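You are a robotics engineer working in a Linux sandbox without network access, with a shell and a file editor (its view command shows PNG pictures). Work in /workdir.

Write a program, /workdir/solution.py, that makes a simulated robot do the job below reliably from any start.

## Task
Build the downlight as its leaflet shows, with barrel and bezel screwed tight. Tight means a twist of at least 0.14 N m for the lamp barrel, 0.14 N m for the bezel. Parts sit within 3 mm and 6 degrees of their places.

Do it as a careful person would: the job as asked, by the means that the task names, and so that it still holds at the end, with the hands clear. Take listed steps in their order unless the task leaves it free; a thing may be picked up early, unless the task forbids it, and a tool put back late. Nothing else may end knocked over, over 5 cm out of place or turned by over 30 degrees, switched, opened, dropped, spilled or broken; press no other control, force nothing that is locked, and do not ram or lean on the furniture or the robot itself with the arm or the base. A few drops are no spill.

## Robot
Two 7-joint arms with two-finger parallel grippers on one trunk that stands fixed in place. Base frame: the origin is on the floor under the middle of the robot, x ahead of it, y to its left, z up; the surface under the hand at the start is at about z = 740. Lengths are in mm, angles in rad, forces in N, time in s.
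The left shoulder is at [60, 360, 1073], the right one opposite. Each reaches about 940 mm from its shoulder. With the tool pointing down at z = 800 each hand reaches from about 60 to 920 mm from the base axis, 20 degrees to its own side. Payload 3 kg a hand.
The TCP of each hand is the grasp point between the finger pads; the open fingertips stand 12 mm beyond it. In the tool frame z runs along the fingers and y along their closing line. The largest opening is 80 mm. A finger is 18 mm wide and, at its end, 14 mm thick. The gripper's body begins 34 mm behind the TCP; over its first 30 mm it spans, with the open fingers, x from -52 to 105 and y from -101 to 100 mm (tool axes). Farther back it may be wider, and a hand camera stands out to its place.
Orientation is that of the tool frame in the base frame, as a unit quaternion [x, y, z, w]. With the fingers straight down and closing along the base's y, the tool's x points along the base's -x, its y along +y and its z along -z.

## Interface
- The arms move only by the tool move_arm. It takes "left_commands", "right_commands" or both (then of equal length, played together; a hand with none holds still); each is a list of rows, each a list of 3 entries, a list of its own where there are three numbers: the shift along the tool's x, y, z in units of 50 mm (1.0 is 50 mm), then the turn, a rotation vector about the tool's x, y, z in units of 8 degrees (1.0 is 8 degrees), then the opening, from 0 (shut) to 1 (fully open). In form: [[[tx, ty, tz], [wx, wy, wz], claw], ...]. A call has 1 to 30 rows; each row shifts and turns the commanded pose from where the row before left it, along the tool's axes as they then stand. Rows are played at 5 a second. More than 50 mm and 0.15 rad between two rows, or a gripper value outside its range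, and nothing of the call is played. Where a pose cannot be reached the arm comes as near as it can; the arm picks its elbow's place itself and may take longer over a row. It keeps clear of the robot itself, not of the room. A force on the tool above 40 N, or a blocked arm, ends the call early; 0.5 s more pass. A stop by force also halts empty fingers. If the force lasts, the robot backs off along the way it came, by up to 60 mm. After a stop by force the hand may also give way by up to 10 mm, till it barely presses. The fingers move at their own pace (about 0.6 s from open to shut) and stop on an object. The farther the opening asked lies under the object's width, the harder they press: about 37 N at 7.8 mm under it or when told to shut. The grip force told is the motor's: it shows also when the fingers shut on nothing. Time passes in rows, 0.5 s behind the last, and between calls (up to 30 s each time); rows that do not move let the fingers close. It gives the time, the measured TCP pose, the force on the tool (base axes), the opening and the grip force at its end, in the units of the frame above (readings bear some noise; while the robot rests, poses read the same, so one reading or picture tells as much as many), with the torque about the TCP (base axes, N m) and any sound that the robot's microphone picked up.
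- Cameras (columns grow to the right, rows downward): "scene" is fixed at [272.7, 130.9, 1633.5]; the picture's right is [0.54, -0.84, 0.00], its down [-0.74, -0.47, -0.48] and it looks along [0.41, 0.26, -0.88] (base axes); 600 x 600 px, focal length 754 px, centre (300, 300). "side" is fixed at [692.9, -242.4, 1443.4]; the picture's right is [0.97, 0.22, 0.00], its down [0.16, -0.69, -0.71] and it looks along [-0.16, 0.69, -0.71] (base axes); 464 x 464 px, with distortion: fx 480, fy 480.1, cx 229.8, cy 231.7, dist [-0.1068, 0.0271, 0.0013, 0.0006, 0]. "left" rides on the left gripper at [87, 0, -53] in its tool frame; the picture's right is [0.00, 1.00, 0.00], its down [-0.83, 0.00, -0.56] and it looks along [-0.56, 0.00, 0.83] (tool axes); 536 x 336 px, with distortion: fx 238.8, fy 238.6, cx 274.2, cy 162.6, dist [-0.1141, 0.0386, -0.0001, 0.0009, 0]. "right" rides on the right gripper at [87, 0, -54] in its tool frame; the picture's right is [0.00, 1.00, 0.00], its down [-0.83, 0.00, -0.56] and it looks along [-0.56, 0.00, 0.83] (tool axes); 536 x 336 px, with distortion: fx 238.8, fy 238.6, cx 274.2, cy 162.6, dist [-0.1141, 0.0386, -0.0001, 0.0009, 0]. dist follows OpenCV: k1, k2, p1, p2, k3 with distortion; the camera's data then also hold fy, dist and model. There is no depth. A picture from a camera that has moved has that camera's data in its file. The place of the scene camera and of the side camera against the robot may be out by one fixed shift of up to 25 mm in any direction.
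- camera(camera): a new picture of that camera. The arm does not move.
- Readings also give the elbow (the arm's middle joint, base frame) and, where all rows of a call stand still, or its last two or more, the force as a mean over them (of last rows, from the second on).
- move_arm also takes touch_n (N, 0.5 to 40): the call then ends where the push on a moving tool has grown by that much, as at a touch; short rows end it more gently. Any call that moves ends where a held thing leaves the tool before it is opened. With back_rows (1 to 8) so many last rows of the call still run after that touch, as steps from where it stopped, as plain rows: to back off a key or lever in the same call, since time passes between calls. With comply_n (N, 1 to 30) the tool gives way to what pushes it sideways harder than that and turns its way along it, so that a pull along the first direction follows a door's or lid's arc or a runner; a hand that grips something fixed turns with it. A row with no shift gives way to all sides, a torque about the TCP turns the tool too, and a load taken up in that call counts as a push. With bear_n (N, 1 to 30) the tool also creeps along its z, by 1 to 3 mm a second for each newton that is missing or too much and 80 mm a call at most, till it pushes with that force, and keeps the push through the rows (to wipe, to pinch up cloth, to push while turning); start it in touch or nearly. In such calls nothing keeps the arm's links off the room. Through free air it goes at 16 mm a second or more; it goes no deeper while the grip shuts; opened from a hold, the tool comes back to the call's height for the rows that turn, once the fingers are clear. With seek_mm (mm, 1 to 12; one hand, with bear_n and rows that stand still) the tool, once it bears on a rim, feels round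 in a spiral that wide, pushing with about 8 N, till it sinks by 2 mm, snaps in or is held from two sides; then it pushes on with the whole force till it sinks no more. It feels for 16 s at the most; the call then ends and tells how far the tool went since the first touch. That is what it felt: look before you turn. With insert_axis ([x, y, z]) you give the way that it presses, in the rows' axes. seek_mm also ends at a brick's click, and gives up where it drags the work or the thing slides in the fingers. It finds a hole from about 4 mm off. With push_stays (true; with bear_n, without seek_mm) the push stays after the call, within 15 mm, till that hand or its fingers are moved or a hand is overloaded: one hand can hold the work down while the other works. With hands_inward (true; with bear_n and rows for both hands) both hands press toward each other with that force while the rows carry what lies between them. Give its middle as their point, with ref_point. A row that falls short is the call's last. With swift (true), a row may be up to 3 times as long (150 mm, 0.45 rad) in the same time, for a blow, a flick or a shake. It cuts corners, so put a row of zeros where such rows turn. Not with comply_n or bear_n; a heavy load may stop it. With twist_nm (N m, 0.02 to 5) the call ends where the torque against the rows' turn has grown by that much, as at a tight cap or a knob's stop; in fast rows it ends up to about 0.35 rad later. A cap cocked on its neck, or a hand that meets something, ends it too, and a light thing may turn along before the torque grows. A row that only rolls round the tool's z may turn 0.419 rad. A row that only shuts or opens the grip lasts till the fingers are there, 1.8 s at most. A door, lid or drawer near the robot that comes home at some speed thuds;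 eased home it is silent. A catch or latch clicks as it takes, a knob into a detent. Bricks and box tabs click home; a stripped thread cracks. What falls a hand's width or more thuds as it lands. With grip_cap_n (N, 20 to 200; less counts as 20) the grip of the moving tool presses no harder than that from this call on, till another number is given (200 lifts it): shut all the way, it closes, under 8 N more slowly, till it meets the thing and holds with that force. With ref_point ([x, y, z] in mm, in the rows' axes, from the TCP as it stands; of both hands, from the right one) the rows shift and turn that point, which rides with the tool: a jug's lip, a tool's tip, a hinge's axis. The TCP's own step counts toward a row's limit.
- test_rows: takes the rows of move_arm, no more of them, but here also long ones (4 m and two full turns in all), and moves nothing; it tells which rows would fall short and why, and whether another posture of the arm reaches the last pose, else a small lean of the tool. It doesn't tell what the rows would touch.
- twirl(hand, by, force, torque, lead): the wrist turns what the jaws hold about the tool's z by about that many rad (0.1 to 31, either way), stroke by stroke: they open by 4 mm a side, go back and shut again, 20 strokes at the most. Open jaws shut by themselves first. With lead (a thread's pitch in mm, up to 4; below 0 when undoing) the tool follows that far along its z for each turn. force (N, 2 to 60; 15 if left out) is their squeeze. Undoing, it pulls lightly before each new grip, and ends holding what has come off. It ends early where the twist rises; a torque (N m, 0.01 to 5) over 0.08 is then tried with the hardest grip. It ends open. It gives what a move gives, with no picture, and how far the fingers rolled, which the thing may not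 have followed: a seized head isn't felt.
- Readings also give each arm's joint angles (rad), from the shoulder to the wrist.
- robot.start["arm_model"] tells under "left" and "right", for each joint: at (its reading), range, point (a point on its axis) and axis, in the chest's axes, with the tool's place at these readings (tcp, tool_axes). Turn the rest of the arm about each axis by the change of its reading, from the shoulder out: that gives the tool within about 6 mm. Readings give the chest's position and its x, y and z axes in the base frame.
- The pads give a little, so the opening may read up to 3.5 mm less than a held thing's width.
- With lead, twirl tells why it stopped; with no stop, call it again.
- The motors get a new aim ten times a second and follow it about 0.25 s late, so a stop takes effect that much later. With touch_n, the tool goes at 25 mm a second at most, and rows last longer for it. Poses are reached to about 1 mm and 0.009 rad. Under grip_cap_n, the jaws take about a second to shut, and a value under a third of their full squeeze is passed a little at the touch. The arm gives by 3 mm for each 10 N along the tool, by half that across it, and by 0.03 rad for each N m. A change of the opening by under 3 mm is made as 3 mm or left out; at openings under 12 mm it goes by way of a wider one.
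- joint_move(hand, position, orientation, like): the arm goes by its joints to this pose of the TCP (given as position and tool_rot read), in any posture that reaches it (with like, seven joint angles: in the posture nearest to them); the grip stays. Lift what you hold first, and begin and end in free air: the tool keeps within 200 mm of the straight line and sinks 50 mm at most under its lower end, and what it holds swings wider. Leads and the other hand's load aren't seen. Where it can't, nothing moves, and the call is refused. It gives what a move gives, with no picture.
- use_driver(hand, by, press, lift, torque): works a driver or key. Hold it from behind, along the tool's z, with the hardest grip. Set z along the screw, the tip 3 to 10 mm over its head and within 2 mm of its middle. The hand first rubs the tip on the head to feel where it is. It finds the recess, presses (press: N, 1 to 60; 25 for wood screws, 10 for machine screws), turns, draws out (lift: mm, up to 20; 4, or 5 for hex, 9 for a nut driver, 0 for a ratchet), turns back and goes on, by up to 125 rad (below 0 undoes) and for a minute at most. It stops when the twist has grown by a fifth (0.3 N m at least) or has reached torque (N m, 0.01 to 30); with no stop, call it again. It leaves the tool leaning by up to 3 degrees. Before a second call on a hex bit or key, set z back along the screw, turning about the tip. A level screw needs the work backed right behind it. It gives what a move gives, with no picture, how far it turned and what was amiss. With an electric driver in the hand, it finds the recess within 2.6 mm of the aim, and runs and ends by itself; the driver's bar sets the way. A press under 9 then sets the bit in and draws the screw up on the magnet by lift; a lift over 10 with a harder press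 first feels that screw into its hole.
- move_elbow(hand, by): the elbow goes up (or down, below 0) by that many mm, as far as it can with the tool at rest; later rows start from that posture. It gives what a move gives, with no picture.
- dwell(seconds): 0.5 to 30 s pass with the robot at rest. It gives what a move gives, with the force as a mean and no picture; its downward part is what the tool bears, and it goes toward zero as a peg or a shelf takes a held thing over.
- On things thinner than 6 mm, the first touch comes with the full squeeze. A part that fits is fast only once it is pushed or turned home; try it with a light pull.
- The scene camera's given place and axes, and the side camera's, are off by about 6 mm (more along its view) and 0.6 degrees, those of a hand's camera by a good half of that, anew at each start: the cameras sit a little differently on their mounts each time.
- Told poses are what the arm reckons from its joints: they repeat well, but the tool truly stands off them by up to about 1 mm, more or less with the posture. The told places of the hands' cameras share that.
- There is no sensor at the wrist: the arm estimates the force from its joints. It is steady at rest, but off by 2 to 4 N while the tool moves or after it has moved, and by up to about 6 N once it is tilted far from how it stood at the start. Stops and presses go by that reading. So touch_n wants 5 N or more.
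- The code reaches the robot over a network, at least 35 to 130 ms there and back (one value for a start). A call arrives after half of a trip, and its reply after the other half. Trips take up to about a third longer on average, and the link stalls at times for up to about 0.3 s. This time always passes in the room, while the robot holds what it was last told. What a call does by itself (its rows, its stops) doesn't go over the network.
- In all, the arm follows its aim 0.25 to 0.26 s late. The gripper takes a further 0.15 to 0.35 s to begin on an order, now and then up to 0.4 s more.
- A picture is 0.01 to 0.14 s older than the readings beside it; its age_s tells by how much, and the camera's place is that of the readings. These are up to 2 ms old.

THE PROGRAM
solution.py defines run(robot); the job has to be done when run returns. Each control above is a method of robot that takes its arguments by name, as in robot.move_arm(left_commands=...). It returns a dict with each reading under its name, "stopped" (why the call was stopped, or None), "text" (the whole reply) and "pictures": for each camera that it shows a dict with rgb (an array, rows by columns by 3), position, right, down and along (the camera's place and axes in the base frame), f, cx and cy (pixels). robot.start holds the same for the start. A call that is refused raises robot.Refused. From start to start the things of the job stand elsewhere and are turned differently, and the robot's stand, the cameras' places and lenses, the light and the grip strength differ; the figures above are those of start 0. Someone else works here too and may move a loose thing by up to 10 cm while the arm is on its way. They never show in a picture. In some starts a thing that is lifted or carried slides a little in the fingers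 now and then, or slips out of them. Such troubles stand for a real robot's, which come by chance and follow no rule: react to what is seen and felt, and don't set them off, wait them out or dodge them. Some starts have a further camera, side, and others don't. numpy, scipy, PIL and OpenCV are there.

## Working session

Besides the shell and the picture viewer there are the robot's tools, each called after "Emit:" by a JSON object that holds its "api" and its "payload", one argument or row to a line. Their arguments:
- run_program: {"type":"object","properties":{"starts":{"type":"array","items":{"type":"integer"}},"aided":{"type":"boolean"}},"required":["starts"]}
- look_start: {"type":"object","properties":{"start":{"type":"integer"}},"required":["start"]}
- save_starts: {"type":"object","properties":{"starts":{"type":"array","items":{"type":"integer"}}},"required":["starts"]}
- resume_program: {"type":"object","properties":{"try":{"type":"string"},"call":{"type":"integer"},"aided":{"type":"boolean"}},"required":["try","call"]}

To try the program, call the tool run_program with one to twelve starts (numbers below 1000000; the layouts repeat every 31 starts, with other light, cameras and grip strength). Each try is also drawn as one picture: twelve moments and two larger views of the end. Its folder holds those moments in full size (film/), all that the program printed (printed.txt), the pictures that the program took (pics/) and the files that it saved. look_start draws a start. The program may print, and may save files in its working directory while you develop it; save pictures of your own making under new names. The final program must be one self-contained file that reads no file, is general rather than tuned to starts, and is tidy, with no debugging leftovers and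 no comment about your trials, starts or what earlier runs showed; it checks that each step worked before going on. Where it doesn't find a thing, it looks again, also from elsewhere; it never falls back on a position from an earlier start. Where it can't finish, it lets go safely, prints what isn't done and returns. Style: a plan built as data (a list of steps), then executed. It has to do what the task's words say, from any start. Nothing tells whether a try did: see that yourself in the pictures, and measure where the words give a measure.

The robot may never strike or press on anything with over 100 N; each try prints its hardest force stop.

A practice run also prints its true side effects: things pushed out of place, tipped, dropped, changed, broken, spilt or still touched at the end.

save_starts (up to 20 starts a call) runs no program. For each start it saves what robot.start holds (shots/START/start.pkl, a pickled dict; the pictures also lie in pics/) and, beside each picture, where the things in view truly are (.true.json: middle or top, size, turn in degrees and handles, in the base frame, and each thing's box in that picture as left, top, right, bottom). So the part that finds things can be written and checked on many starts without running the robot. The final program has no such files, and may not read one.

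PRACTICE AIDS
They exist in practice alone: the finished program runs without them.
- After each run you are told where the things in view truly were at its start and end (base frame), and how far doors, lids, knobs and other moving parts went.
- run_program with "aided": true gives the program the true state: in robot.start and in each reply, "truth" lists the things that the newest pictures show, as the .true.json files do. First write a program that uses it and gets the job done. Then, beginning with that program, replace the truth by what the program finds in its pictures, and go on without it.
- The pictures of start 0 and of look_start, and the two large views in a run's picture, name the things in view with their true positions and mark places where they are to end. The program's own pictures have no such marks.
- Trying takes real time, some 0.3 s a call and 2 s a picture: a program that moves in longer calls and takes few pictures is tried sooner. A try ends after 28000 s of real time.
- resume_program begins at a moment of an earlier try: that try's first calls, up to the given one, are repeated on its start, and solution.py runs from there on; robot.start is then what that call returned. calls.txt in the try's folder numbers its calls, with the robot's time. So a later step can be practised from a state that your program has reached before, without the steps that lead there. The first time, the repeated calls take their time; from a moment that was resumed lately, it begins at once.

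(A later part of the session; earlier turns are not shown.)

```bash
cd /workdir && cat src/a_head.py src/b_arm.py src/c_hand.py
```

```text
"""Builds the downlight with the left arm, guided by the camera on its hand."""
from contextlib import suppress
from dataclasses import dataclass, replace
from itertools import combinations, product

import cv2
import numpy as np
from scipy import ndimage
from scipy.optimize import least_squares
from scipy.spatial import KDTree
from scipy.spatial.transform import Rotation
from scipy.stats import siegelslopes

TABLE = 740.0
UP = np.array([0.0, 0.0, 1.0])
CAMERA = np.array([87.0, 0.0, -53.0])
CAMERA_AXES = np.array([[0.0, -0.83, -0.56], [1.0, 0.0, 0.0], [0.0, -0.56, 0.83]])
TIP = 13.0
LEAFLET_LEAN, LEAFLET_MARGIN = np.radians(36), 8
SWIVELS = (-1.3, -0.9, -0.5, -0.1, 0.3)
SWIVEL_PER_TURN = 0.0036
SHOULDER = np.array([60.0, 360.0])
YAWS = np.arange(-180, 181, 15)
HOP = np.array([150, 150, 150, 60, 30, 0.6])
# A finger's outline with a margin: z in the tool frame, inner and outer y from its pad.
FINGER_OUTLINE = np.array([(17, -3, 18), (-8, -3, 22), (-25, -3, 34), (-45, -12, 40)])


class Failed(Exception):
    """A step cannot be finished."""


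class Lost(Exception):
    """Something is not where it was thought to be: the table has to be looked over again."""


def heading(yaw):
    """The level unit vector that points to yaw (degrees)."""
    return np.array([np.cos(np.radians(yaw)), np.sin(np.radians(yaw)), 0.0])


def attitude(yaw, pitch=0.0):
    """Tool axes for fingers down and the camera facing yaw; pitch swings the fingers that way."""
    return Rotation.from_euler("ZY", [yaw, -pitch], degrees=True).as_matrix() @ np.diag([-1.0, 1.0, -1.0])


SPOKES = np.array([heading(angle) for angle in range(0, 360, 6)])


def bearing(vector):
    return np.degrees(np.arctan2(vector[1], vector[0]))


def apart(one, other):
    """The distance between points as seen from above."""
    return np.linalg.norm(np.asarray(one)[..., :2] - np.asarray(other)[..., :2], axis=-1)


def at_height(point, height):
    return np.array([point[0], point[1], TABLE + height])


def wrap(angle, period=360.0):
    return (angle + period / 2) % period - period / 2


def both_ways(yaw):
    """The yaws of the hand that lie along a line."""
    return wrap(yaw, 180) + np.array([-180, 0, 180])


def turned(points, yaw):
    cos, sin, _ = heading(yaw)
    return points @ np.array([[cos, sin, 0], [-sin, cos, 0], [0, 0, 1]])


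def drum(radius, *heights):
    return np.concatenate([radius * SPOKES + height * UP for height in heights])


def block(xs, ys, zs):
    return np.array([(x, y, z) for x in xs for y in ys for z in zs], float)


# ---------------------------------------------------------------- the parts


@dataclass(frozen=True, eq=False)
class Edge:
    """The outline of convex solids, given from the centre of a part's top."""
    solids: tuple
    contrast: int = 0             # 1 where it is lighter outside, -1 where darker, 0 for either
    cover: np.ndarray = None      # a solid that hides some of it
    slack: tuple = (9, 9, 9, 4)   # how freely a fit may shift it (mm), turn it (degrees) and widen it (pixels)


@dataclass(frozen=True, eq=False)
class Part:
    """A part as it stands on the table. Heights count from its foot."""
    name: str
    radius: float
    top: float
    edge: Edge = None
    rims: tuple = ()    # radii of the edges on its top
    rings: tuple = ()   # bands of its top: radii, and the ranges of lightness and of warmth against the table


ANY = (-9, 9)
SINK = Part("heat sink", 33, 40, Edge((drum(20, 0, -7.5),), -1), (20,),
            (((0, 16), (0.05, 0.9), (-0.32, -0.08)), ((22, 26), (-9, -0.33), ANY)))
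LED = Part("LED module", 17, 7.5, Edge((drum(17, 0),)), (17, 6.5),
           (((0, 4), ANY, (0.25, 9)), ((10, 15), (0, 0.6), (-0.25, 0))))
BARREL = Part("barrel", 24, 34, Edge((drum(20.2, 0),), 1), (20.5, 22.5),
              (((0, 16), (-9, -0.55), ANY), ((21, 23), (-0.2, 0.3), (-0.2, -0.07)), ((25, 28), (-0.5, 0), (-0.08, 0.3))))
REFLECTOR = Part("reflector", 20, 20, Edge((drum(20, 0, -20),), 1), (20,),
                 (((4, 14), (-0.65, -0.1), (-0.25, 0.3)), ((18, 22), (-0.9, -0.38), ANY)))
LENS = Part("lens", 20, 12, Edge((drum(19.7, 0),)), (20,),
            (((0, 16), (0.05, 0.5), (-0.4, -0.26)), ((22, 26), (-0.35, 0.1), (-0.1, 0.3))))
BEZEL = Part("bezel", 30, 21, Edge((drum(17, -1.7),), 1), (17, 30),
             (((0, 13), (-9, -0.5), ANY), ((20, 27), (0, 0.8), (-0.3, -0.1))))
CLIPS = (Part("first clip", 13, 20), Part("second clip", 13, 20))
ROUND = (LED, LENS, SINK, BEZEL, BARREL, REFLECTOR)
POCKETS = Edge(tuple(block((20 * side, 32 * side), (-9, 9), (-16, -40)) for side in (-1, 1)), 1,
               np.r_[drum(25, -8, -40), drum(20, 0)], (0.03, 0.03, 30, 1))
# A clip is reckoned from the middle of its orange paddle, with x to the paddle's tip and the leg pointing down.
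PADDLE = block((-10.2, 10.2), (-7, 7), (-2.7, 2.7))
STEEL = np.r_[block(range(-24, -12, 2), (-6.2, 6.2), [0]), block([-27], (-6.5, 0, 6.5), range(-14, 0, 2))]
CLIP_LENGTH, CLIP_MIDDLE = 39.0, -9.3
PADDLE_REACH, PADDLE_HEIGHT = 55.4, 28.0   # of a clip in the heat sink


@dataclass(frozen=True)
class Lie:
    """A way in which a clip comes to rest: the height that its paddle seems to be at, its tilt and its roll."""
    height: float
    tilt: float = 0
    roll: float = 0


LEVEL = Lie(20)
LIES = (LEVEL, Lie(7.7, 16), Lie(10.5, 0, 90), Lie(10.5, 0, -90), Lie(5, 0, 180))


# ---------------------------------------------------------------- the arm's shape and reach

# Spheres round the links of the upright left arm: joint, x, y, z from the shoulder, radius.
LINKS = np.array([
    (1, 0, -70, 0, 65), (1, 0, 0, 130, 62), (2, 0, 0, 200, 58), (2, 40, -30, 280, 62), (2, 82, -58, 316, 64),
    (3, 82, 58, 316, 64), (3, 40, 30, 360, 62), (3, 0, 0, 410, 58), (4, 0, 0, 470, 58), (4, 0, -30, 520, 52),
    (4, 0, -70, 580, 35), (4, 0, -80, 640, 40), (4, 0, -72, 700, 62), (4, 0, -20, 700, 55), (5, 0, 12, 700, 54),
    (5, -88, 0, 700, 52), (5, -88, 0, 655, 50), (6, -88, 0, 770, 46)], float)
# Spheres round the gripper's body and camera: x, y, z in the tool frame, radius.
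BODY = np.array(
    [(x, y, -43, 9) for x in (-12, 12) for y in np.linspace(-93, 93, 9)]
    + [(x, y, -100, 10) for x in (-20, 20) for y in (-92, 92)]
    + [(-42, y, z, 10) for y in (-8, 8) for z in (-53, -72)]
    + [(x, y, z, 8) for x in (85, 105) for y in (-8, 8) for z in (-54, -76)] + [(55, 0, -66, 18)], float)
# Spheres round one finger, with y counted from its pad.
FINGER = np.array([(x, y, z, 4) for x in (-5, 5) for y, z in ((4, 9), (10, 9), (12, -2), (18, -14), (23, -26))], float)


class Kinematics:
    """The left arm's model. Its methods take many postures at once."""

    def __init__(self, start):
        model = start["arm_model"]["left"]
        chest, axes = np.array(start["chest position"]), np.array(start["chest axes"])
        self.at, self.range = np.array(model["at"]), np.array(model["range"])
        self.point = chest + np.array(model["point"]) @ axes
        self.axis = np.array(model["axis"]) @ axes
        self.axis /= np.linalg.norm(self.axis, axis=1, keepdims=True)
        self.tcp, self.tool = chest + np.array(model["tcp"]) @ axes, (np.array(model["tool_axes"]) @ axes).T
        self.shoulder = self.point[0]
        self.link = LINKS[:, 0].astype(int)
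        turn, shift = self.frames(np.zeros((1, 7)))
        self.centres = np.einsum("kji,kj->ki", turn[0, self.link], self.shoulder + LINKS[:, 1:4] - shift[0, self.link])

    def frames(self, q):
        turn, shift = np.tile(np.eye(3), (len(q), 1, 1)), np.zeros((len(q), 3))
        turns, shifts = [], []
        for i in range(7):
            step = Rotation.from_rotvec(np.outer(q[:, i] - self.at[i], self.axis[i])).as_matrix()
            shift = shift + np.einsum("nij,nj->ni", turn, self.point[i] - step @ self.point[i])
            turn = turn @ step
            turns.append(turn)
            shifts.append(shift)
        return np.stack(turns, 1), np.stack(shifts, 1)

    def solve(self, position, yaw, pitch, swivel):
        """Joint angles for these poses with the third joint at swivel, and which of them are reached.

        Yaws a full turn apart count as different postures of the wrist."""
        position = np.atleast_2d(position)
        yaw, pitch, swivel, _ = np.broadcast_arrays(yaw, pitch, swivel, position[:, 0])
        want = Rotation.from_euler("ZY", np.c_[yaw, -pitch], degrees=True).as_matrix() @ attitude(0)
        away = position - self.shoulder
        azimuth = np.arctan2(away[:, 1], away[:, 0])
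        q = np.tile([0.0, 0.5, 0.0, 2.0, 0.0, 0.7, 0.0], (len(yaw), 1))
        q[:, 0], q[:, 2], q[:, 4] = -azimuth - 0.9 * swivel, swivel, -0.6 * swivel
        q[:, 6] = np.radians(yaw) - azimuth + 0.6 * swivel
        free = [0, 1, 3, 4, 5, 6]
        for _ in range(25):
            turn, shift = self.frames(q)
            tcp = turn[:, 6] @ self.tcp + shift[:, 6]
            twist = Rotation.from_matrix(want @ (turn[:, 6] @ self.tool).transpose(0, 2, 1)).as_rotvec()
            error = np.c_[(position - tcp) / 300, twist]
            if np.abs(error).max() < 1e-4:
                break
            axis = np.einsum("nkij,kj->nki", turn, self.axis)
            lever = tcp[:, None] - np.einsum("nkij,kj->nki", turn, self.point) - shift
            rate = np.concatenate([np.cross(axis, lever) / 300, axis], 2)[:, free]
            step = np.linalg.solve(rate @ rate.transpose(0, 2, 1) + 1e-4 * np.eye(6), rate @ error[..., None])[..., 0]
            q[:, free] += step * np.minimum(1, 0.4 / np.abs(step).max(1, keepdims=True).clip(1e-9))
            q = np.clip(q, self.range[:, 0] + 0.08, self.range[:, 1] - 0.08)
        return q, np.abs(error).max(1) < 1e-3

    def spheres(self, q, opening):
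        """Centres and radii of the spheres round the links, the gripper's body and the fingers."""
        turn, shift = self.frames(q)
        links = np.einsum("nkij,kj->nki", turn[:, self.link], self.centres) + shift[:, self.link]
        finger = FINGER + [0, opening / 2, 0, 0]
        hand = np.r_[BODY, finger, finger * [1, -1, 1, 1]]
        placed = np.einsum("nij,kj->nki", turn[:, 6], self.tcp + hand[:, :3] @ self.tool.T) + shift[:, 6, None]
        return np.concatenate([links, placed], 1), np.r_[LINKS[:, 4], hand[:, 3]]


@dataclass
class Hold:
    """How a part sits in the hand."""
    part: Part
    width: float
    corners: np.ndarray         # round it, in the tool frame
    twist: float = 0            # its yaw less that of the hand
    pitch: float = 0            # the hand's pitch at which it is level
    offset: np.ndarray = None   # its foot from the TCP at that pitch: forward, sideways, up
    view: "View" = None         # taken as it was gripped
    face: np.ndarray = None     # a grid over its top at that time


class Hand:
    """The left hand. Rows are relative, so it keeps track of the pose that it was last told."""

    def __init__(self, robot):
        self.robot = robot
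        self.opening, self.yaw = 80.0, 0.0
        self.hold = None
        self.read(robot.start)
        self.resync()

    def read(self, reply):
        self.position = np.array(reply["left_position"], float)
        self.tool = Rotation.from_quat(reply["left_tool_rot"]).as_matrix()
        self.joints = np.array(reply["left_joint angles"], float)
        self.force = np.array(reply["left_contact_force"], float)
        self.torque = reply["left_ft_torque"][2]
        self.width = reply["left_gripper_width"]

    def went_through(self, reply):
        """Takes in the reply to a move and tells whether it ran to its end."""
        self.read(reply)
        if reply["stopped"]:
            self.resync()
        if self.hold and (self.width < self.hold.width - 4 or "left the tool" in str(reply["stopped"])):
            name, self.hold = self.hold.part.name, None
            raise Lost(f"the {name} slips out of the fingers")
        return not reply["stopped"]

    def resync(self):
        self.aim, self.axes = self.position.copy(), self.tool.copy()
        self.yaw += wrap(np.degrees(np.arctan2(-self.tool[0, 1], self.tool[1, 1])) - self.yaw)
        self.pitch = np.degrees(np.arctan2(self.tool[:, 2] @ heading(self.yaw), -self.tool[2, 2]))

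    def rows(self, position, yaw, step):
        turn = Rotation.from_matrix(self.axes.T @ attitude(yaw, self.pitch)).as_rotvec()
        count = int(max(np.linalg.norm(position - self.aim) / step, np.linalg.norm(turn) / 0.145)) + 1
        rows = []
        for left in range(count, 0, -1):
            shift = np.round(self.axes.T @ (position - self.aim) / left, 1)
            self.aim = self.aim + self.axes @ shift
            self.axes = self.axes @ Rotation.from_rotvec(turn / count).as_matrix()
            rows.append([(shift / 50).tolist(), (np.degrees(turn) / count / 8).tolist(), self.opening / 80])
        self.yaw = yaw
        return rows

    def glide(self, *positions, yaw=None, step=25.0, **options):
        """Goes in straight lines through the positions. Returns False if it was stopped."""
        rows = [row for position in positions for row in self.rows(position, self.yaw if yaw is None else yaw, step)]
        for first in range(0, len(rows), 30):
            if not self.went_through(self.robot.move_arm(left_commands=rows[first:first + 30], **options)):
                return False
        return True

    def jaws(self, opening):
        self.opening = float(np.clip(opening, 0, 80))
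        self.went_through(self.robot.move_arm(left_commands=[[[0, 0, 0], [0, 0, 0], self.opening / 80]]))

    def hop(self, pose, joints):
        """Goes by the joints to a pose: x, y, z, yaw, pitch."""
        reply = self.robot.joint_move(hand="left", position=pose[:3].tolist(), like=joints.tolist(),
                                      orientation=Rotation.from_matrix(attitude(*pose[3:5])).as_quat().tolist())
        if not self.went_through(reply):
            raise Failed(f"the arm was stopped on its way ({reply['stopped']})")
        self.resync()
        self.yaw, self.pitch = pose[3:5]

    def park_other(self):
        """Takes the right hand out of the way."""
        start = self.robot.start
        way = np.array([450.0, -330.0, 1100.0]) - start["right_position"]
        shift = Rotation.from_quat(start["right_tool_rot"]).inv().apply(way) / 12 / 50
        self.robot.move_arm(right_commands=[[shift.tolist(), [0, 0, 0], 1.0]] * 12)
```

```bash
cd /workdir && cat src/d_room.py src/e_view.py
```

```text
def carve(views, points, table, grain=5):
    """Which points of a grid some view shows the bare table through, and which are seen but hide it in all views.

    What is narrower than grain steps of the grid is passed over."""
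    bare, shown = np.zeros((2, *points.shape[:2]), bool)
    for view in views:
        tones, seen = view.at(points)
        light, warm, green = cv2.GaussianBlur(tones - table, (0, 0), 0.8).astype(np.float32).transpose(2, 0, 1)
        bare |= seen & (np.hypot(warm, 1.5 * green) < 0.06) & (light > -1)
        shown |= seen
    bare = ndimage.binary_closing(ndimage.binary_opening(bare), np.ones((grain, grain)))
    return bare, shown & ~bare


def posts(point, yaw, steps, radius, height):
    """A row of posts, these steps from a point along yaw."""
    return np.array([(*(point + step * heading(yaw))[:2], radius, height) for step in steps])


class Room:
    """What the arm must keep clear of. Things are posts: x, y, radius, height."""

    def __init__(self, wall):
        self.wall, self.front, self.back = wall, 0.0, 830.0
        self.planes = np.array([[0.0, -1.0, 0.0, wall]])
        self.posts = {}

    def chart(self, views, table):
        """Reads the wall, the leaflet, the table's front edge and the clutter off where the table is bare."""
        points = grid((600, 300), 520, 4, 0)
        labels, _ = ndimage.label(carve(views, points, table)[0])
        bare = labels == np.bincount(labels[labels > 0]).argmax()
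        x, y = points[..., 0], points[..., 1]
        self.wall = np.percentile(np.where(bare, y, 0).max(1)[np.abs(x[:, 0] - 580) < 120], 70)
        lanes = np.abs(y[0] - self.wall + 285) < 155
        self.front = np.median(np.where(bare, x, np.inf).min(0)[lanes])
        slant, offset = siegelslopes(np.where(bare, x, 0).max(0)[lanes], y[0, lanes])
        self.back = offset + slant * (self.wall - 285)
        leaflet = np.r_[np.array([-1, slant]) / np.hypot(1, slant) * np.cos(LEAFLET_LEAN), np.sin(LEAFLET_LEAN)]
        self.planes = np.array([[0, -1, 0, self.wall], [*leaflet, -leaflet @ [offset, 0, TABLE] - LEAFLET_MARGIN]])
        self.posts["clutter"] = self.posts["litter"] = np.zeros((0, 4))
        region = self.on_table(points) & (y > self.wall - 680) & (x > self.front + 40)
        region &= self.gap(points.reshape(-1, 3), self.posts).reshape(x.shape) > 8
        low, high = (ndimage.binary_opening(region & carve(views, points + height * UP, table)[1], np.ones((8, 8)))
                     for height in (0, 70))
        clutter = ndimage.binary_propagation(low, mask=low | high)
        feet = points[::3, ::3][clutter[::3, ::3]]
        self.posts["clutter"] = np.c_[feet[:, :2], np.tile([11, 100], (len(feet), 1))]
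        feet = points[ndimage.binary_opening(region & carve(views, points, table, 1)[1], np.ones((3, 3)))][::4]
        self.posts["litter"] = np.c_[feet[:, :2], np.tile([3, 13], (len(feet), 1))]

    def on_table(self, points):
        feet = points * [1, 1, 0] + TABLE * UP
        return ((feet @ self.planes[:, :3].T + self.planes[:, 3]).min(-1) > 10) & (points[..., 0] > self.front)

    def area(self, span, pitch, height):
        """A grid over the middle of the table."""
        return grid((self.back - 230, self.wall - 290), span, pitch, height)

    def gap(self, points, names):
        """How far the points are from the things named, as seen from above."""
        things = np.concatenate([np.zeros((0, 4)), *(self.posts[name] for name in names)])
        return (apart(points[:, None], things) - things[:, 2]).min(1, initial=1000)

    def margin(self, points):
        """How far the points are from being too near the bounds or the clutter for the hand to work there."""
        wall, leaflet = ((points * [1, 1, 0] + TABLE * UP) @ self.planes[:, :3].T + self.planes[:, 3]).T
        distance = apart(points, SHOULDER)
        return np.min([wall - 145, leaflet - 80, points[:, 0] - self.front - 60, distance - 340, 720 - distance,
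                       self.gap(points, ["clutter"]) - 85], 0)

    def clearance(self, centres, radii, spared=()):
        """The least gap between each set of spheres and the room.

        The fingers may touch the table and what is spared. Litter may be flat, so it never closes the gap."""
        gap = (centres @ self.planes[:, :3].T + self.planes[:, 3]).min(-1) - radii
        underside, bulky = centres[..., 2] - radii - TABLE, np.arange(len(radii)) < len(LINKS) + len(BODY)
        gap = np.where(bulky, np.minimum(gap, underside), gap)
        for name, thing in self.posts.items():
            low = (underside < 150) & (bulky | (name not in spared))
            if len(thing) and low.any():
                points, ranks = centres[low], np.arange(1, 6)[:len(thing)]
                nearest = thing[KDTree(thing[:, :2]).query(points[:, :2], ranks)[1]]
                side, above = apart(points[:, None], nearest) - nearest[..., 2], points[:, 2:] - TABLE - nearest[..., 3]
                distance = np.hypot(side.clip(0), above.clip(0)) + np.maximum(side, above).clip(None, 0)
                distance = distance.min(-1) - np.broadcast_to(radii, low.shape)[low]
                gap[low] = np.minimum(gap[low], distance.clip(-9) + 12 if name == "litter" else distance)
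        return gap.min(-1)


class Pilot:
    """Chooses postures and ways that keep the whole arm clear. A pose is x, y, z, yaw, pitch, swivel."""

    def __init__(self, hand):
        self.hand, self.arm = hand, Kinematics(hand.robot.start)
        centres, radii = self.arm.spheres(hand.joints[None], 80)
        self.room = Room(max(530, (centres[0, :, 1] + radii).max() + 5))

    def check(self, poses, opening, spared=()):
        joints, reached = self.arm.solve(poses[:, :3], *poses[:, 3:].T)
        return joints, np.where(reached, self.room.clearance(*self.arm.spheres(joints, opening), spared), -100)

    def postures(self, stations, yaws, pitches, opening, spared=(), near=0, sweep=(0,), swing=()):
        """Each yaw, pitch and swivel that is clear at all of stations(yaw, pitch), the best first.

        sweep lists the clockwise turns that the hand is to make from there, swing the pitches that it is to take."""
        options = np.array(list(product(yaws, pitches, SWIVELS)), float).reshape(-1, 3)
        if not len(options):
            return options
        poses = np.array([[*station, yaw - turn, pitch, swivel + turn * SWIVEL_PER_TURN]
                          for yaw, first, swivel in options for pitch in (first, *swing)
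                          for station in stations(yaw, pitch) for turn in sweep])
        gap = self.check(poses, opening, spared)[1].reshape(len(options), -1).min(1)
        order = np.argsort(np.abs(options - [near, 0, -0.5]) @ [0.02, 0.4, 4] - gap.clip(None, 25))
        return options[order][gap[order] > 2]

    def best(self, *wishes, **more):
        postures = self.postures(*wishes, **more)
        if not len(postures):
            raise Failed("there is no room for the hand")
        return postures[0]

    def travel(self, position, posture, spared=()):
        """Goes to a pose in short hops: straight if that is clear, else by way of the middle of the table."""
        hand, room = self.hand, self.room
        here, goal = np.r_[hand.position, hand.yaw, hand.pitch, hand.joints[2]], np.r_[position, posture]
        enough = min(15, self.check(np.array([here, goal]), hand.opening, spared)[1].min() - 1)
        middle = [room.back - 220, room.wall - 260, TABLE + 210]
        best = -np.inf
        for swivel in (None, -0.5, 0.0, 0.4, -0.9):
            via = [] if swivel is None else [np.r_[middle, end[3], 0, swivel] for end in (here, goal)]
            legs = zip([here, *via], [*via, goal])
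            poses = np.concatenate([np.linspace(a, b, 3 * int((np.abs(b - a) / HOP).max()) + 4)[1:] for a, b in legs])
            joints, gaps = self.check(poses, hand.opening, spared)
            if gaps.min() > best:
                best, way = gaps.min(), zip(poses[2::3], joints[2::3])
            if best > max(enough, 2):
                break
        if best < 15: print("   travel gap", round(best, 1), swivel, goal)  #DBG
        if best < 0:
            raise Failed("no clear way for the arm")
        for pose, joints in way:
            hand.hop(pose, joints)


class View:
    """A picture of the hand's camera.

    mount holds how that camera is off its told place: a shift (mm) and a turn (0.01 rad) along its own axes."""

    def __init__(self, picture, opening, mount):
        self.mount = mount
        self.place = np.array(picture["position"], float)
        self.axes = Rotation.from_matrix(np.array([picture[key] for key in ("right", "down", "along")]).T).as_matrix()
        self.focal = np.array([picture["f"], picture.get("fy", picture["f"])])
        self.centre = np.array([picture["cx"], picture["cy"]])
        self.distortion = picture.get("dist", np.zeros(5))
        self.rgb = picture["rgb"].astype(np.float32)
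        red, green, blue = np.log(cv2.GaussianBlur(self.rgb, (0, 0), 0.6) + 6).transpose(2, 0, 1)
        self.tones = np.dstack([(red + green + blue) / 3, red - blue, green - (red + blue) / 2])
        self.clear = np.ones(red.shape, np.float32)
        self.clear[[0, -1]] = self.clear[:, [0, -1]] = 0
        for side in (-1, 1):
            for low, high in ((0, 1), (1, 2), (2, 3)):
                self.hide([(x, side * (opening / 2 + y), z) for z, *ys in FINGER_OUTLINE[[low, high]] for y in ys
                           for x in (-12, 12)])

    def hide(self, corners):
        """Marks what a solid with these corners in the tool frame covers."""
        pixels = self.pixels((np.array(corners, float) - CAMERA) @ CAMERA_AXES)
        cv2.fillConvexPoly(self.clear, cv2.convexHull(pixels.round().astype(np.int32)), 0)

    def pixels(self, seen):
        depth = np.maximum(seen[..., 2], 0.55 * np.hypot(seen[..., 0], seen[..., 1]) + 1e-6)
        x, y = seen[..., 0] / depth, seen[..., 1] / depth
        k1, k2, p1, p2, k3 = self.distortion
        r = x * x + y * y
        gain = 1 + r * (k1 + r * (k2 + r * k3))
        bent = [x * gain + 2 * p1 * x * y + p2 * (r + 2 * x * x), y * gain + p1 * (r + 2 * y * y) + 2 * p2 * x * y]
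        return np.stack(bent, -1) * self.focal + self.centre

    def project(self, points):
        seen = (points - self.place) @ self.axes - self.mount[:3]
        return self.pixels(seen @ cv2.Rodrigues(self.mount[3:] / 100)[0])

    def sample(self, image, pixels, smooth=cv2.INTER_LINEAR):
        return cv2.remap(image, pixels.astype(np.float32), None, smooth)

    def at(self, points):
        """Lightness, warmth and greenness at a grid of points, and where they can be seen."""
        pixels = self.project(points)
        return self.sample(self.tones, pixels), self.sample(self.clear, pixels) > 0.99
```

```bash
cd /workdir && cat src/f_find.py src/g_eye.py
```

```text
def grid(centre, span, pitch, height):
    steps = np.arange(-span, span + pitch / 2, pitch)
    x, y = np.meshgrid(centre[0] + steps, centre[1] + steps, indexing="ij")
    return np.dstack([x, y, np.full_like(x, TABLE + height)])


def likeness(view, part, points, table):
    """How well the part's top fits round each point of a level grid: near 1 where it stands, NaN where unseen."""
    pitch = points[1, 0, 0] - points[0, 0, 0]
    tones, seen = view.at(points)
    steps = np.arange(-int(34 / pitch), int(34 / pitch) + 1) * pitch
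    x, y = np.meshgrid(steps, steps, indexing="ij")
    radius, angle = np.hypot(x, y), np.arctan2(y, x)

    def mean(image, weight, sign=1.0):
        return cv2.filter2D(image, -1, (sign * weight / weight.sum()).astype(np.float32))

    down, across = (cv2.Sobel(tones, -1, *way) / (8 * pitch) for way in ((0, 1), (1, 0)))
    energy = (down ** 2 + across ** 2).sum(-1) + 0.02 ** 2
    rims = sum(np.exp(-(radius - rim) ** 2 / 2) for rim in part.rims)
    score = (mean(seen * (down ** 2 - across ** 2).sum(-1) / energy, rims, np.cos(2 * angle))
             + mean(seen * 2 * (down * across).sum(-1) / energy, rims, np.sin(2 * angle)))
    if part.rings and seen.any():
        light = np.where(seen, tones[..., 0], np.median(tones[seen, 0]))
        light -= cv2.medianBlur((light * 45).astype(np.uint8), int(50 / pitch) * 2 + 1) / np.float32(45)
        for (inner, outer), *limits in part.rings:
            ring = (radius >= inner) & (radius <= outer)
            for image, (low, high), weight in zip((light, tones[..., 1] - table[1]), limits, (2, 5)):
                value = mean(image, ring)
                score -= weight * np.abs(value - value.clip(low, high))
    slope = apart(points, view.place) / (view.place[2] - points[..., 2])
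    return np.where((mean(seen.astype(np.float32), rims) > 0.9) & (slope < 1.2), score, np.nan)


def silhouette(view, corners):
    """Points along the outline of a convex solid, and which way is outward there in the picture."""
    pixels = view.project(corners)
    first = cv2.convexHull(pixels.astype(np.float32), returnPoints=False)[:, 0]
    second = np.roll(first, -1)
    side = pixels[second] - pixels[first]
    length = np.linalg.norm(side, axis=1)
    along = np.arange(0.5, length.sum(), 1.5)
    k = np.searchsorted(length.cumsum(), along)
    back = (length.cumsum()[k] - along) / length[k]
    points = corners[second[k]] + back[:, None] * (corners[first[k]] - corners[second[k]])
    return points, side[k, ::-1] * [1, -1] / length[k, None]


def steepest(view, edge, pixels, outward, reach):
    """Where the picture changes most across an outline, and how much (0 where no edge is seen)."""
    steps = np.arange(-reach - 0.5, reach + 0.6, 0.25)
    line = pixels[:, None] + steps[:, None] * outward[:, None]
    colour = view.sample(view.rgb, line, cv2.INTER_CUBIC)
    change = 4 * ndimage.gaussian_filter1d(colour, 2, axis=1, order=1)[:, 2:-2]
    rise = edge.contrast * change.mean(-1) if edge.contrast else np.sqrt((change ** 2).mean(-1))
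    peak = rise.argmax(1).clip(1, rise.shape[1] - 2)
    before, best, after = (rise[np.arange(len(peak)), peak + k] for k in (-1, 0, 1))
    offset = steps[peak + 2] + (0.125 * (before - after) / np.minimum(before - 2 * best + after, -1e-6)).clip(-1, 1)
    good = (best > 2.5) & (best >= np.maximum(before, after)) & (view.sample(view.clear, line).min(1) > 0.99)
    return pixels + offset[:, None] * outward, best * good


def sight(view, edge, top, yaw=0.0):
    """Fits an outline from this first guess. Returns its top's centre, its yaw and the share of it that fits."""
    for reach in (3.0, 2.0, 1.5):
        points, outward = map(np.concatenate, zip(*(silhouette(view, top + turned(solid, yaw)) for solid in edge.solids)))
        if edge.cover is not None:
            hull = cv2.convexHull(view.project(top + edge.cover).astype(np.float32))
            bare = [cv2.pointPolygonTest(hull, pixel, True) < -1 for pixel in view.project(points).tolist()]
            points, outward = points[bare], outward[bare]
        if len(points) < 12:
            return top, yaw, 0.0
        found, strength = steepest(view, edge, view.project(points), outward, reach)
        weight = np.sqrt(strength.clip(0, 15) / 15)

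        def misses(change):
            moved = view.project(top + np.r_[change[:2], 0] + turned(points - top, change[2]))
            return np.r_[(((moved - found) * outward).sum(1) + change[3]) * weight, change / edge.slack]

        fit = least_squares(misses, np.zeros(4), loss="cauchy", f_scale=0.25)
        top, yaw = top + np.r_[fit.x[:2], 0], yaw + fit.x[2]
    return top, yaw, np.mean((strength > 0) & (np.abs(fit.fun[:-4]) < 0.5))


def adjust(groups, mount=None):
    """Places things from where they were sighted, and the camera on its mount too if that is given.

    A group is a thing's expected top and its sightings, each a view and a pixel."""
    tops = np.array([top for top, _ in groups])

    def misses(values):
        shifts, prior = values[:tops.size].reshape(-1, 3), []
        if mount is not None:
            mount[:] = values[tops.size:]
            prior = mount / [15, 15, 15, 2, 2, 2]
        seen = [view.project(top) - pixel for top, (_, sightings) in zip(tops + shifts, groups)
                for view, pixel in sightings]
        return np.r_[np.ravel(seen), 0.25 * shifts[:, 2], prior]

    first = np.r_[np.zeros(tops.size), [] if mount is None else mount]
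    fit = least_squares(misses, first, loss="soft_l1", f_scale=0.4)
    misses(fit.x)
    return tops + fit.x[:tops.size].reshape(-1, 3)


def paddles(view, points, table):
    """The orange paddles that are wholly seen on a level grid, each as the points that it covers."""
    tones, seen = view.at(points)
    _, warm, green = (tones - table).transpose(2, 0, 1)
    labels, count = ndimage.label(seen & (warm / 2 - green > 0.42) & (warm / 2 + green > 0.1))
    cut = labels[ndimage.binary_dilation(~seen, iterations=2, border_value=1)]
    cell = (points[1, 0, 0] - points[0, 0, 0]) ** 2
    patches = [points[labels == label] for label in range(1, count + 1) if label not in cut]
    return [patch for patch in patches if 100 < len(patch) * cell < 650]


def overlap(one, other):
    """How far the hulls of two sets of pixels are the same, from 0 to 1."""
    one, other = (cv2.convexHull(pixels.astype(np.float32)) for pixels in (one, other))
    return 2 * cv2.intersectConvexConvex(one, other)[0] / (cv2.contourArea(one) + cv2.contourArea(other))


def clip_pose(views, paddle, table):
    """The yaw and the lie that best explain the outline of a clip's paddle and the grey of its steel."""
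    poses = list(product(range(-180, 180, 3), LIES))
    axes = Rotation.from_euler("ZYX", [(yaw, lie.tilt, lie.roll) for yaw, lie in poses], degrees=True).as_matrix()
    corners, steel = (paddle + np.einsum("nij,kj->nki", axes, shape) for shape in (PADDLE, STEEL))
    score = -len(views) / 20 * np.abs([paddle[2] - TABLE - lie.height for _, lie in poses])
    for view in views:
        for patch in paddles(view, grid(paddle, 22, 0.5, paddle[2] - TABLE), table):
            outline = cv2.convexHull(view.project(patch).astype(np.float32))
            score += [3 * overlap(outline, pixels) for pixels in view.project(corners)]
        tones, seen = view.at(steel)
        light, warm, _ = (tones - table).transpose(2, 0, 1)
        score += (seen * (light > -1) * (-warm / 0.15).clip(0, 1)).mean(1)
    print("   lies", paddle, score.reshape(-1, 5).max(0) / len(views), poses[score.argmax()])  #DBG
    return poses[score.argmax()]


def clip_yaw(views, paddle, table):
    """Which way the paddle of a clip in its brown holder points: away from the holder."""
    yaws = np.arange(-180, 180, 1.0)
    plate = block(np.arange(-102, 9, 3), np.arange(-21, 22, 3), [0])
    points = at_height(paddle, 5) + np.array([turned(plate, yaw) for yaw in yaws])
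    score = np.zeros(len(yaws))
    for view in views:
        tones, seen = view.at(points)
        score += (seen * ((tones[..., 1] - table[1]).clip(0.1, 0.3) - 0.15)).sum(1)
    return yaws[ndimage.gaussian_filter1d(score, 2, mode="wrap").argmax()]


def holes_yaw(view, top):
    """The line through the LED module's two dark holes."""
    angles = np.arange(0, 360, 2)
    tones, _ = view.at(top + np.multiply.outer([11, 12, 13], [heading(angle) for angle in angles]))
    light = tones[..., 0].mean(0)
    dark = (np.median(light) - light - 0.08).clip(0)
    return np.angle((dark ** 2 * np.exp(2j * np.radians(angles))).sum(), deg=True) / 2


def pockets_yaw(views, top, guesses):
    """The line through the heat sink's two pockets."""
    yaws, shares = np.array([sight(view, POCKETS, top, guess)[1:] for view in views for guess in guesses]).T
    votes = (np.abs(wrap(yaws[:, None] - yaws, 180)) < 2) * shares ** 6 + 1e-12
    best = votes.sum(1).argmax()
    return yaws[best] + np.average(wrap(yaws - yaws[best], 180), weights=votes[best])


def edge_pattern(tones):
    """The directions of the edges in a patch, whatever their strength and sign."""
    down, across = (cv2.Sobel(tones, -1, *way) / 8 for way in ((0, 1), (1, 0)))
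    energy = (down ** 2 + across ** 2).sum(-1) + 0.015 ** 2
    pattern = np.array([(down ** 2 - across ** 2).sum(-1), 2 * (down * across).sum(-1)]) / energy
    return pattern - pattern.mean((1, 2), keepdims=True)


def slide(before, now, face):
    """How far a held part has slid down between two pictures. face is a grid over its top in the first one."""
    first = edge_pattern(before.sample(before.tones, before.project(face)))
    drops = np.arange(-2, 14, 0.2)
    score = np.array([(first * edge_pattern(now.sample(now.tones, before.project(face - drop * UP)))).sum()
                      for drop in drops])
    print("    slide", round(drops[score.argmax()], 1), round(score.max() / (first ** 2).sum(), 2), round(score[abs(drops - drops[score.argmax()]) > 1.5].max() / score.max(), 2))  #DBG
    return drops[score.argmax()]


@dataclass
class Place:
    """Where the centre of a part's top is, and how the part is turned."""
    top: np.ndarray
    yaw: float = 0.0
    lie: Lie = LEVEL   # None for a clip that is out of its holder and has yet to be examined

    def settled(self):
        """Whether a clip is as high as its lie would have it."""
        return abs(self.top[2] - TABLE - self.lie.height) < 3

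    def level_pitch(self, yaw, pitch):
        """The hand's pitch at which the part is level, once gripped at this yaw and pitch."""
        return pitch + self.lie.tilt * np.cos(np.radians(yaw - self.yaw))


class Eye:
    """Takes pictures with the hand's camera and finds parts in them."""

    def __init__(self, hand):
        self.hand = hand
        self.mount = np.zeros(6)
        self.shift = np.zeros(3)
        self.table = None

    def look(self):
        view = View(self.hand.robot.camera(camera="left")["pictures"]["left"], self.hand.width, self.mount)
        view.tcp, view.place = self.hand.position, view.place - self.shift
        if self.hand.hold:
            view.hide(self.hand.hold.corners)
        if self.table is None:
            tones, seen = view.at(grid((580, 320), 100, 4, 0))
            self.table = np.median(tones[seen], 0)
        return view

    def align(self, views):
        """Takes out the fixed shift between the told places of the camera and of the TCP."""
        terms = np.concatenate([np.c_[view.axes, np.eye(3)] for view in views] + [[0.3 * np.eye(6)[5]]])
        levers = np.concatenate([view.place - view.tcp for view in views] + [[0]])
        shift = np.linalg.lstsq(terms, levers, rcond=None)[0][3:]
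        self.shift = self.shift + shift
        for view in views:
            view.place = view.place - shift

    def sightings(self, views, part, guess, span):
        """Each view that shows the part within span of the guess, with the pixel of its top's centre."""
        points = grid(guess, span + 52, 1.5, guess[2] - TABLE)
        found = []
        for view in views:
            score = np.nan_to_num(likeness(view, part, points, self.table), nan=-1) * (apart(points, guess) < span)
            if score.max() > 0.15:
                top, _, share = sight(view, part.edge, points.reshape(-1, 3)[score.argmax()])
                if share > max(0.4, 0.9 - score.max()):
                    found.append((view, view.project(top)))
            print("     sight", part.name, round(score.max(), 2), (round(share, 2), top) if score.max() > .15 else None)  #DBG
        return found

    def locate(self, views, part, guess, span=15):
        """The centre of the part's top near the guess, or None."""
        if part in CLIPS:
            points = grid(guess, span + 20, 0.4, guess[2] - TABLE)
            found = [(view, view.project(patch.mean(0))) for view in views
                     for patch in paddles(view, points, self.table) if apart(patch.mean(0), guess) < span]
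        else:
            found = self.sightings(views, part, guess, span)
        return adjust([(guess, found)])[0] if found else None

    def search(self, views, part, room, taken):
        """Where on the table the views agree best on the part, away from the taken places, or None."""
        points = room.area(350, 1.5, part.top)
        scores = np.array([likeness(view, part, points, self.table) for view in views])
        seen = np.isfinite(scores)
        peaks = ndimage.maximum_filter(np.nan_to_num(scores, nan=-9), (1, 9, 9))
        agreed = ndimage.uniform_filter((peaks * seen).sum(0) / (seen.sum(0) + 0.3), 5) * room.on_table(points)
        for place in taken:
            agreed[apart(points, place) < 35] = 0
        print("   search", part.name, round(agreed.max(), 2), points.reshape(-1, 3)[agreed.argmax()])  #DBG
        return points.reshape(-1, 3)[agreed.argmax()] if agreed.max() > 0.4 else None

    def search_paddles(self, views, room):
        """The middles of the paddles on the table, those that most views agree on first."""
        points = room.area(350, 1.5, 15)
        seen = [(view, patch.mean(0)) for view in views for patch in paddles(view, points, self.table)]
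        seen, found = [(view, spot) for view, spot in seen if room.on_table(spot)], []
        while seen:
            guesses = [view.place + (spot - view.place) * (view.place[2] - TABLE - height) / (view.place[2] - spot[2])
                       for view, spot in seen for height in (15, 5, 25, 10, 20, 30)]
            near = np.array([[np.linalg.norm(view.project(guess) - view.project(spot)) for view, spot in seen]
                             for guess in guesses])
            best = (8 - near).clip(0).sum(1).argmax()
            agreeing = [(view, view.project(spot)) for (view, spot), miss in zip(seen, near[best]) if miss < 8]
            found.append(adjust([(guesses[best], agreeing)])[0])
            print("   paddle at", found[-1], len(agreeing))  #DBG
            seen = [sighting for sighting, miss in zip(seen, near[best]) if miss >= 8]
        return found
```

```bash
cd /workdir && cat src/h_scout.py
```

```text
# ---------------------------------------------------------------- where things are

# Places to look the table over from: mm from the leaflet, mm from the wall, yaw.
CORNERS = ((120, 170, -60), (120, 400, 60), (310, 400, 60), (310, 170, -60))
SIDES = ((200, 150, -90), (210, 290, 0), (200, 480, 90))


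class Scout:
    """Keeps track of the loose parts and of the lamp, which is the heat sink with all that is on it."""

    def __init__(self, hand):
        self.hand, self.pilot, self.eye = hand, Pilot(hand), Eye(hand)
        self.room = self.pilot.room
        self.places = {}                         # of the parts on the table
        self.to_fit = [*CLIPS, *(part for part in ROUND if part is not SINK)]
        self.offered = None                      # the last part brought to the lamp, which may be on it
        self.lamp, self.crown = Place(np.zeros(3)), SINK
        self.gauged = np.zeros(3)                # where the lamp stood when its yaw was measured
        self.filled = []                         # the sides of the heat sink that have their clip
        self.views, self.groups = [], []         # of the last survey
        self.calibrated = False

    def explore(self):
        """Finds the bounds of the table and everything on it."""
        self.hand.park_other()
        views = []
        for station, pitch in (([602, 300, 1047], -34), ([680, 300, 1047], -12)):
            self.pilot.travel(station, [0, pitch, -0.5])
            views.append(self.eye.look())
        self.room.chart(views, self.eye.table)
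        views += self.overview(CORNERS)
        self.room.chart(views, self.eye.table)
        self.survey(views)
        self.room.chart(self.views, self.eye.table)
        print("room", self.room.wall, self.room.back, self.room.front)  #DBG

    def tour(self, stations, postures):
        """Takes a picture at each of the stations in each of the postures."""
        views = []
        for posture in postures:
            for station in stations(*posture[:2]):
                self.pilot.travel(station, posture)
                views.append(self.eye.look())
        return views

    def overview(self, spots):
        views = []
        for back, wall, yaw in spots:
            def stations(yaw, pitch):
                return [[self.room.back - back, self.room.wall - wall, TABLE + 300] - attitude(yaw, pitch) @ CAMERA]

            views += self.tour(stations, self.pilot.postures(stations, [yaw, yaw / 2, 0], [-25], 80, near=yaw)[:1])
        return views

    def three_sides(self, stations):
        """A posture each for the stations from the right, the front and the left, as far as there is room."""
        return [posture for yaw in (-95, 0, 95)
                for posture in self.pilot.postures(stations, yaw + YAWS[9:16], [0, -15], 80, near=yaw)[:1]]

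    def survey(self, views=()):
        """Finds the lamp and all loose parts, looking again from elsewhere if one is missing."""
        views = list(views) or self.overview(CORNERS)
        try:
            self.pick_out(views)
        except Lost as trouble:
            print("   again:", trouble)  #DBG
            self.pick_out(views + self.overview(SIDES))

    def pick_out(self, views):
        """Finds the lamp and all loose parts in these views."""
        eye, held = self.eye, self.hand.hold and self.hand.hold.part
        tops, taken = {}, []
        if len(self.filled) == 2:
            pairs = list(combinations(eye.search_paddles(views, self.room), 2))
            if not pairs:
                raise Lost("the lamp is not to be seen")
            pair = min(pairs, key=lambda two: abs(apart(*two) - 2 * PADDLE_REACH))
            self.lamp.top = at_height(np.mean(pair, 0), self.crown.top)
            taken.append(self.lamp.top)
        for part in ROUND:
            if part is not held and (part in self.to_fit or part is SINK and not taken):
                top = eye.search(views, part, self.room, [*taken, *tops.values()])
                if top is not None:
                    tops[part] = top
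                elif part is not self.offered:
                    raise Lost(f"the {part.name} is not to be seen")
        self.views, self.groups = views, [(top, eye.sightings(views, part, top, 15)) for part, top in tops.items()]
        adjusted = adjust(self.groups, None if self.calibrated else eye.mount) if tops else []
        self.places = {part: Place(at_height(top, part.top)) for part, top in zip(tops, adjusted)}
        if SINK in tops:
            self.lamp.top = self.places.pop(SINK).top
        found = eye.search_paddles(views, self.room)
        self.follow_paddles([paddle for paddle in found if paddle[2] > TABLE + PADDLE_HEIGHT - 4], 10)
        clips = [clip for clip in CLIPS if clip in self.to_fit and clip is not held]
        loose = [paddle for paddle in found if all(np.linalg.norm(paddle - self.pocket(side)) > 12 for side in self.filled)]
        if len(loose) < len(clips):
            raise Lost("a clip is not to be seen")
        for clip, paddle in zip(clips, sorted(loose[:len(clips)], key=lambda paddle: -abs(paddle[2] - TABLE - LEVEL.height))):
            self.places[clip] = Place(paddle, 0, None)
            if abs(paddle[2] - TABLE - clip.top) < 4:
                yaw = clip_yaw(views, paddle, eye.table)
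                self.places[clip] = Place(at_height(paddle, clip.top), yaw)
                self.room.posts["holder"] = posts(paddle, yaw, range(-89, 0, 21), 26, 16)
        self.mark()
        print("survey", {part.name: (place.top, place.yaw) for part, place in self.places.items()}, self.lamp)  #DBG

    def follow_paddles(self, found, slack):
        """Takes the lamp's yaw from the paddles that belong to it. Returns how far it has turned clockwise."""
        lamp = self.lamp
        ends = [end for end in found if abs(apart(end, lamp.top) - PADDLE_REACH) < slack]
        if not ends or not self.filled:
            return 0.0
        period = 360 / len(self.filled)
        turn = np.mean([wrap(lamp.yaw + self.filled[0] - bearing(end - lamp.top) - 60, period) + 60 for end in ends])
        lamp.yaw -= turn
        return turn

    def calibrate(self):
        """Looks at one part from three sides to learn how the camera sits on the hand."""
        def stations(yaw, _):
            return [top + 90 * UP + 40 * heading(yaw), top + 60 * UP]

        choices = []
        for part in (SINK, LED, LENS, BEZEL):
            top = self.places.get(part, self.lamp).top
            choices.append((part, top, self.three_sides(stations)))
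            if len(choices[-1][2]) == 3:
                break
        part, top, postures = max(choices, key=lambda choice: len(choice[2]))
        views = self.tour(stations, postures)
        self.eye.align(self.views + views)
        sightings = self.eye.sightings(views, part, top, 15)
        top = adjust([(top, 3 * sightings), *self.groups], self.eye.mount)[0]
        print("mount", part.name, self.eye.mount, self.eye.shift, len(views), np.array([np.linalg.norm(view.project(top) - pixel) for view, pixel in sightings]))  #DBG
        if sum(np.linalg.norm(view.project(top) - pixel) < 1.5 for view, pixel in sightings) < 4:
            raise Lost(f"the {part.name} is not where it was")
        self.calibrated = True
        self.pick_out(self.views)

    def examine(self, clip):
        """Looks at a clip from three sides to see how it lies."""
        def stations(yaw, _):
            return [guess + 75 * UP + 25 * heading(yaw)]

        guess = self.places[clip].top
        views = self.tour(stations, self.three_sides(stations))
        paddle = self.eye.locate(views, clip, guess, 22)
        if paddle is None:
            raise Lost(f"the {clip.name} is not where it was")
        self.places[clip] = Place(paddle, *clip_pose(views, paddle, self.eye.table))
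        self.mark()

    def pocket(self, side):
        """Where the paddle of the clip on this side of the heat sink belongs."""
        return at_height(self.lamp.top + PADDLE_REACH * heading(self.lamp.yaw + side), PADDLE_HEIGHT)

    def mark(self):
        """Tells the room where the parts are."""
        for name in (*ROUND, *CLIPS, "lamp"):
            self.room.posts.pop(name, None)
        for part, place in self.places.items():
            steps, height = ((0, -18), 23) if part in CLIPS else ((0,), part.top)
            self.room.posts[part] = posts(place.top, place.yaw, steps, part.radius, height)
        lamp, hold = self.lamp, self.hand.hold
        if SINK not in (*self.places, hold and hold.part):
            self.room.posts["lamp"] = np.concatenate([posts(lamp.top, 0, [0], 32, max(46, self.crown.top))] + [
                posts(lamp.top, lamp.yaw + side, (36, 55), 14, 33) for side in self.filled])

    def find_lamp(self, yaw, crown):
        """Measures where the lamp stands and how it is turned, taking its top to be this crown. Returns the views."""
        hand, lamp = self.hand, self.lamp
        guess = at_height(lamp.top, crown.top)

        def stations(yaw, _):
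            steep = guess + 100 * UP + 45 * heading(yaw)
            return [steep] if hand.hold and crown is not SINK else [steep, guess + 75 * UP]

        views = self.tour(stations, [self.pilot.best(stations, yaw + YAWS[6:19], [0, 15], hand.opening, near=yaw)])
        top = self.eye.locate(views, crown, guess)
        print("   lamp", top, None if top is None else top - guess)  #DBG
        if top is None or abs(top[2] - guess[2]) > 5:
            raise Lost(f"the {crown.name} is not where it should be")
        lamp.top, self.crown = at_height(top, crown.top), crown
        known = apart(top, self.gauged) < 5
        if crown is SINK and not (known and hand.hold):
            guesses = lamp.yaw + np.arange(-12, 13, 4) if self.filled or known and self.offered else range(0, 180, 4)
            lamp.yaw += wrap(pockets_yaw(views, top, guesses) - lamp.yaw, 180)
            self.gauged = top
            print("   yaw", round(lamp.yaw, 1))  #DBG
        self.mark()
        return views

    def across(self):
        """The hand's yaw, near its present one, for looking at the lamp across the line of its pockets."""
        return wrap(self.lamp.yaw + 90 - self.hand.yaw / 2, 180) + self.hand.yaw / 2

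    def watch(self, posture):
        """Looks at the lamp from above. Returns how far it has turned clockwise since the last look."""
        lamp = self.lamp
        self.pilot.travel(lamp.top + 85 * UP + 30 * heading(posture[0]), posture, ("lamp",))
        view = self.eye.look()
        top = self.eye.locate([view], self.crown, lamp.top)
        if top is None:
            raise Lost("the lamp is not where it was")
        print("   moved", top - lamp.top)  #DBG
        lamp.top = at_height(top, self.crown.top)
        patches = paddles(view, grid(top, 85, 0.5, PADDLE_HEIGHT), self.eye.table)
        turn = self.follow_paddles([patch.mean(0) for patch in patches], 6)
        print("   turned", round(turn, 1))  #DBG
        return turn
```

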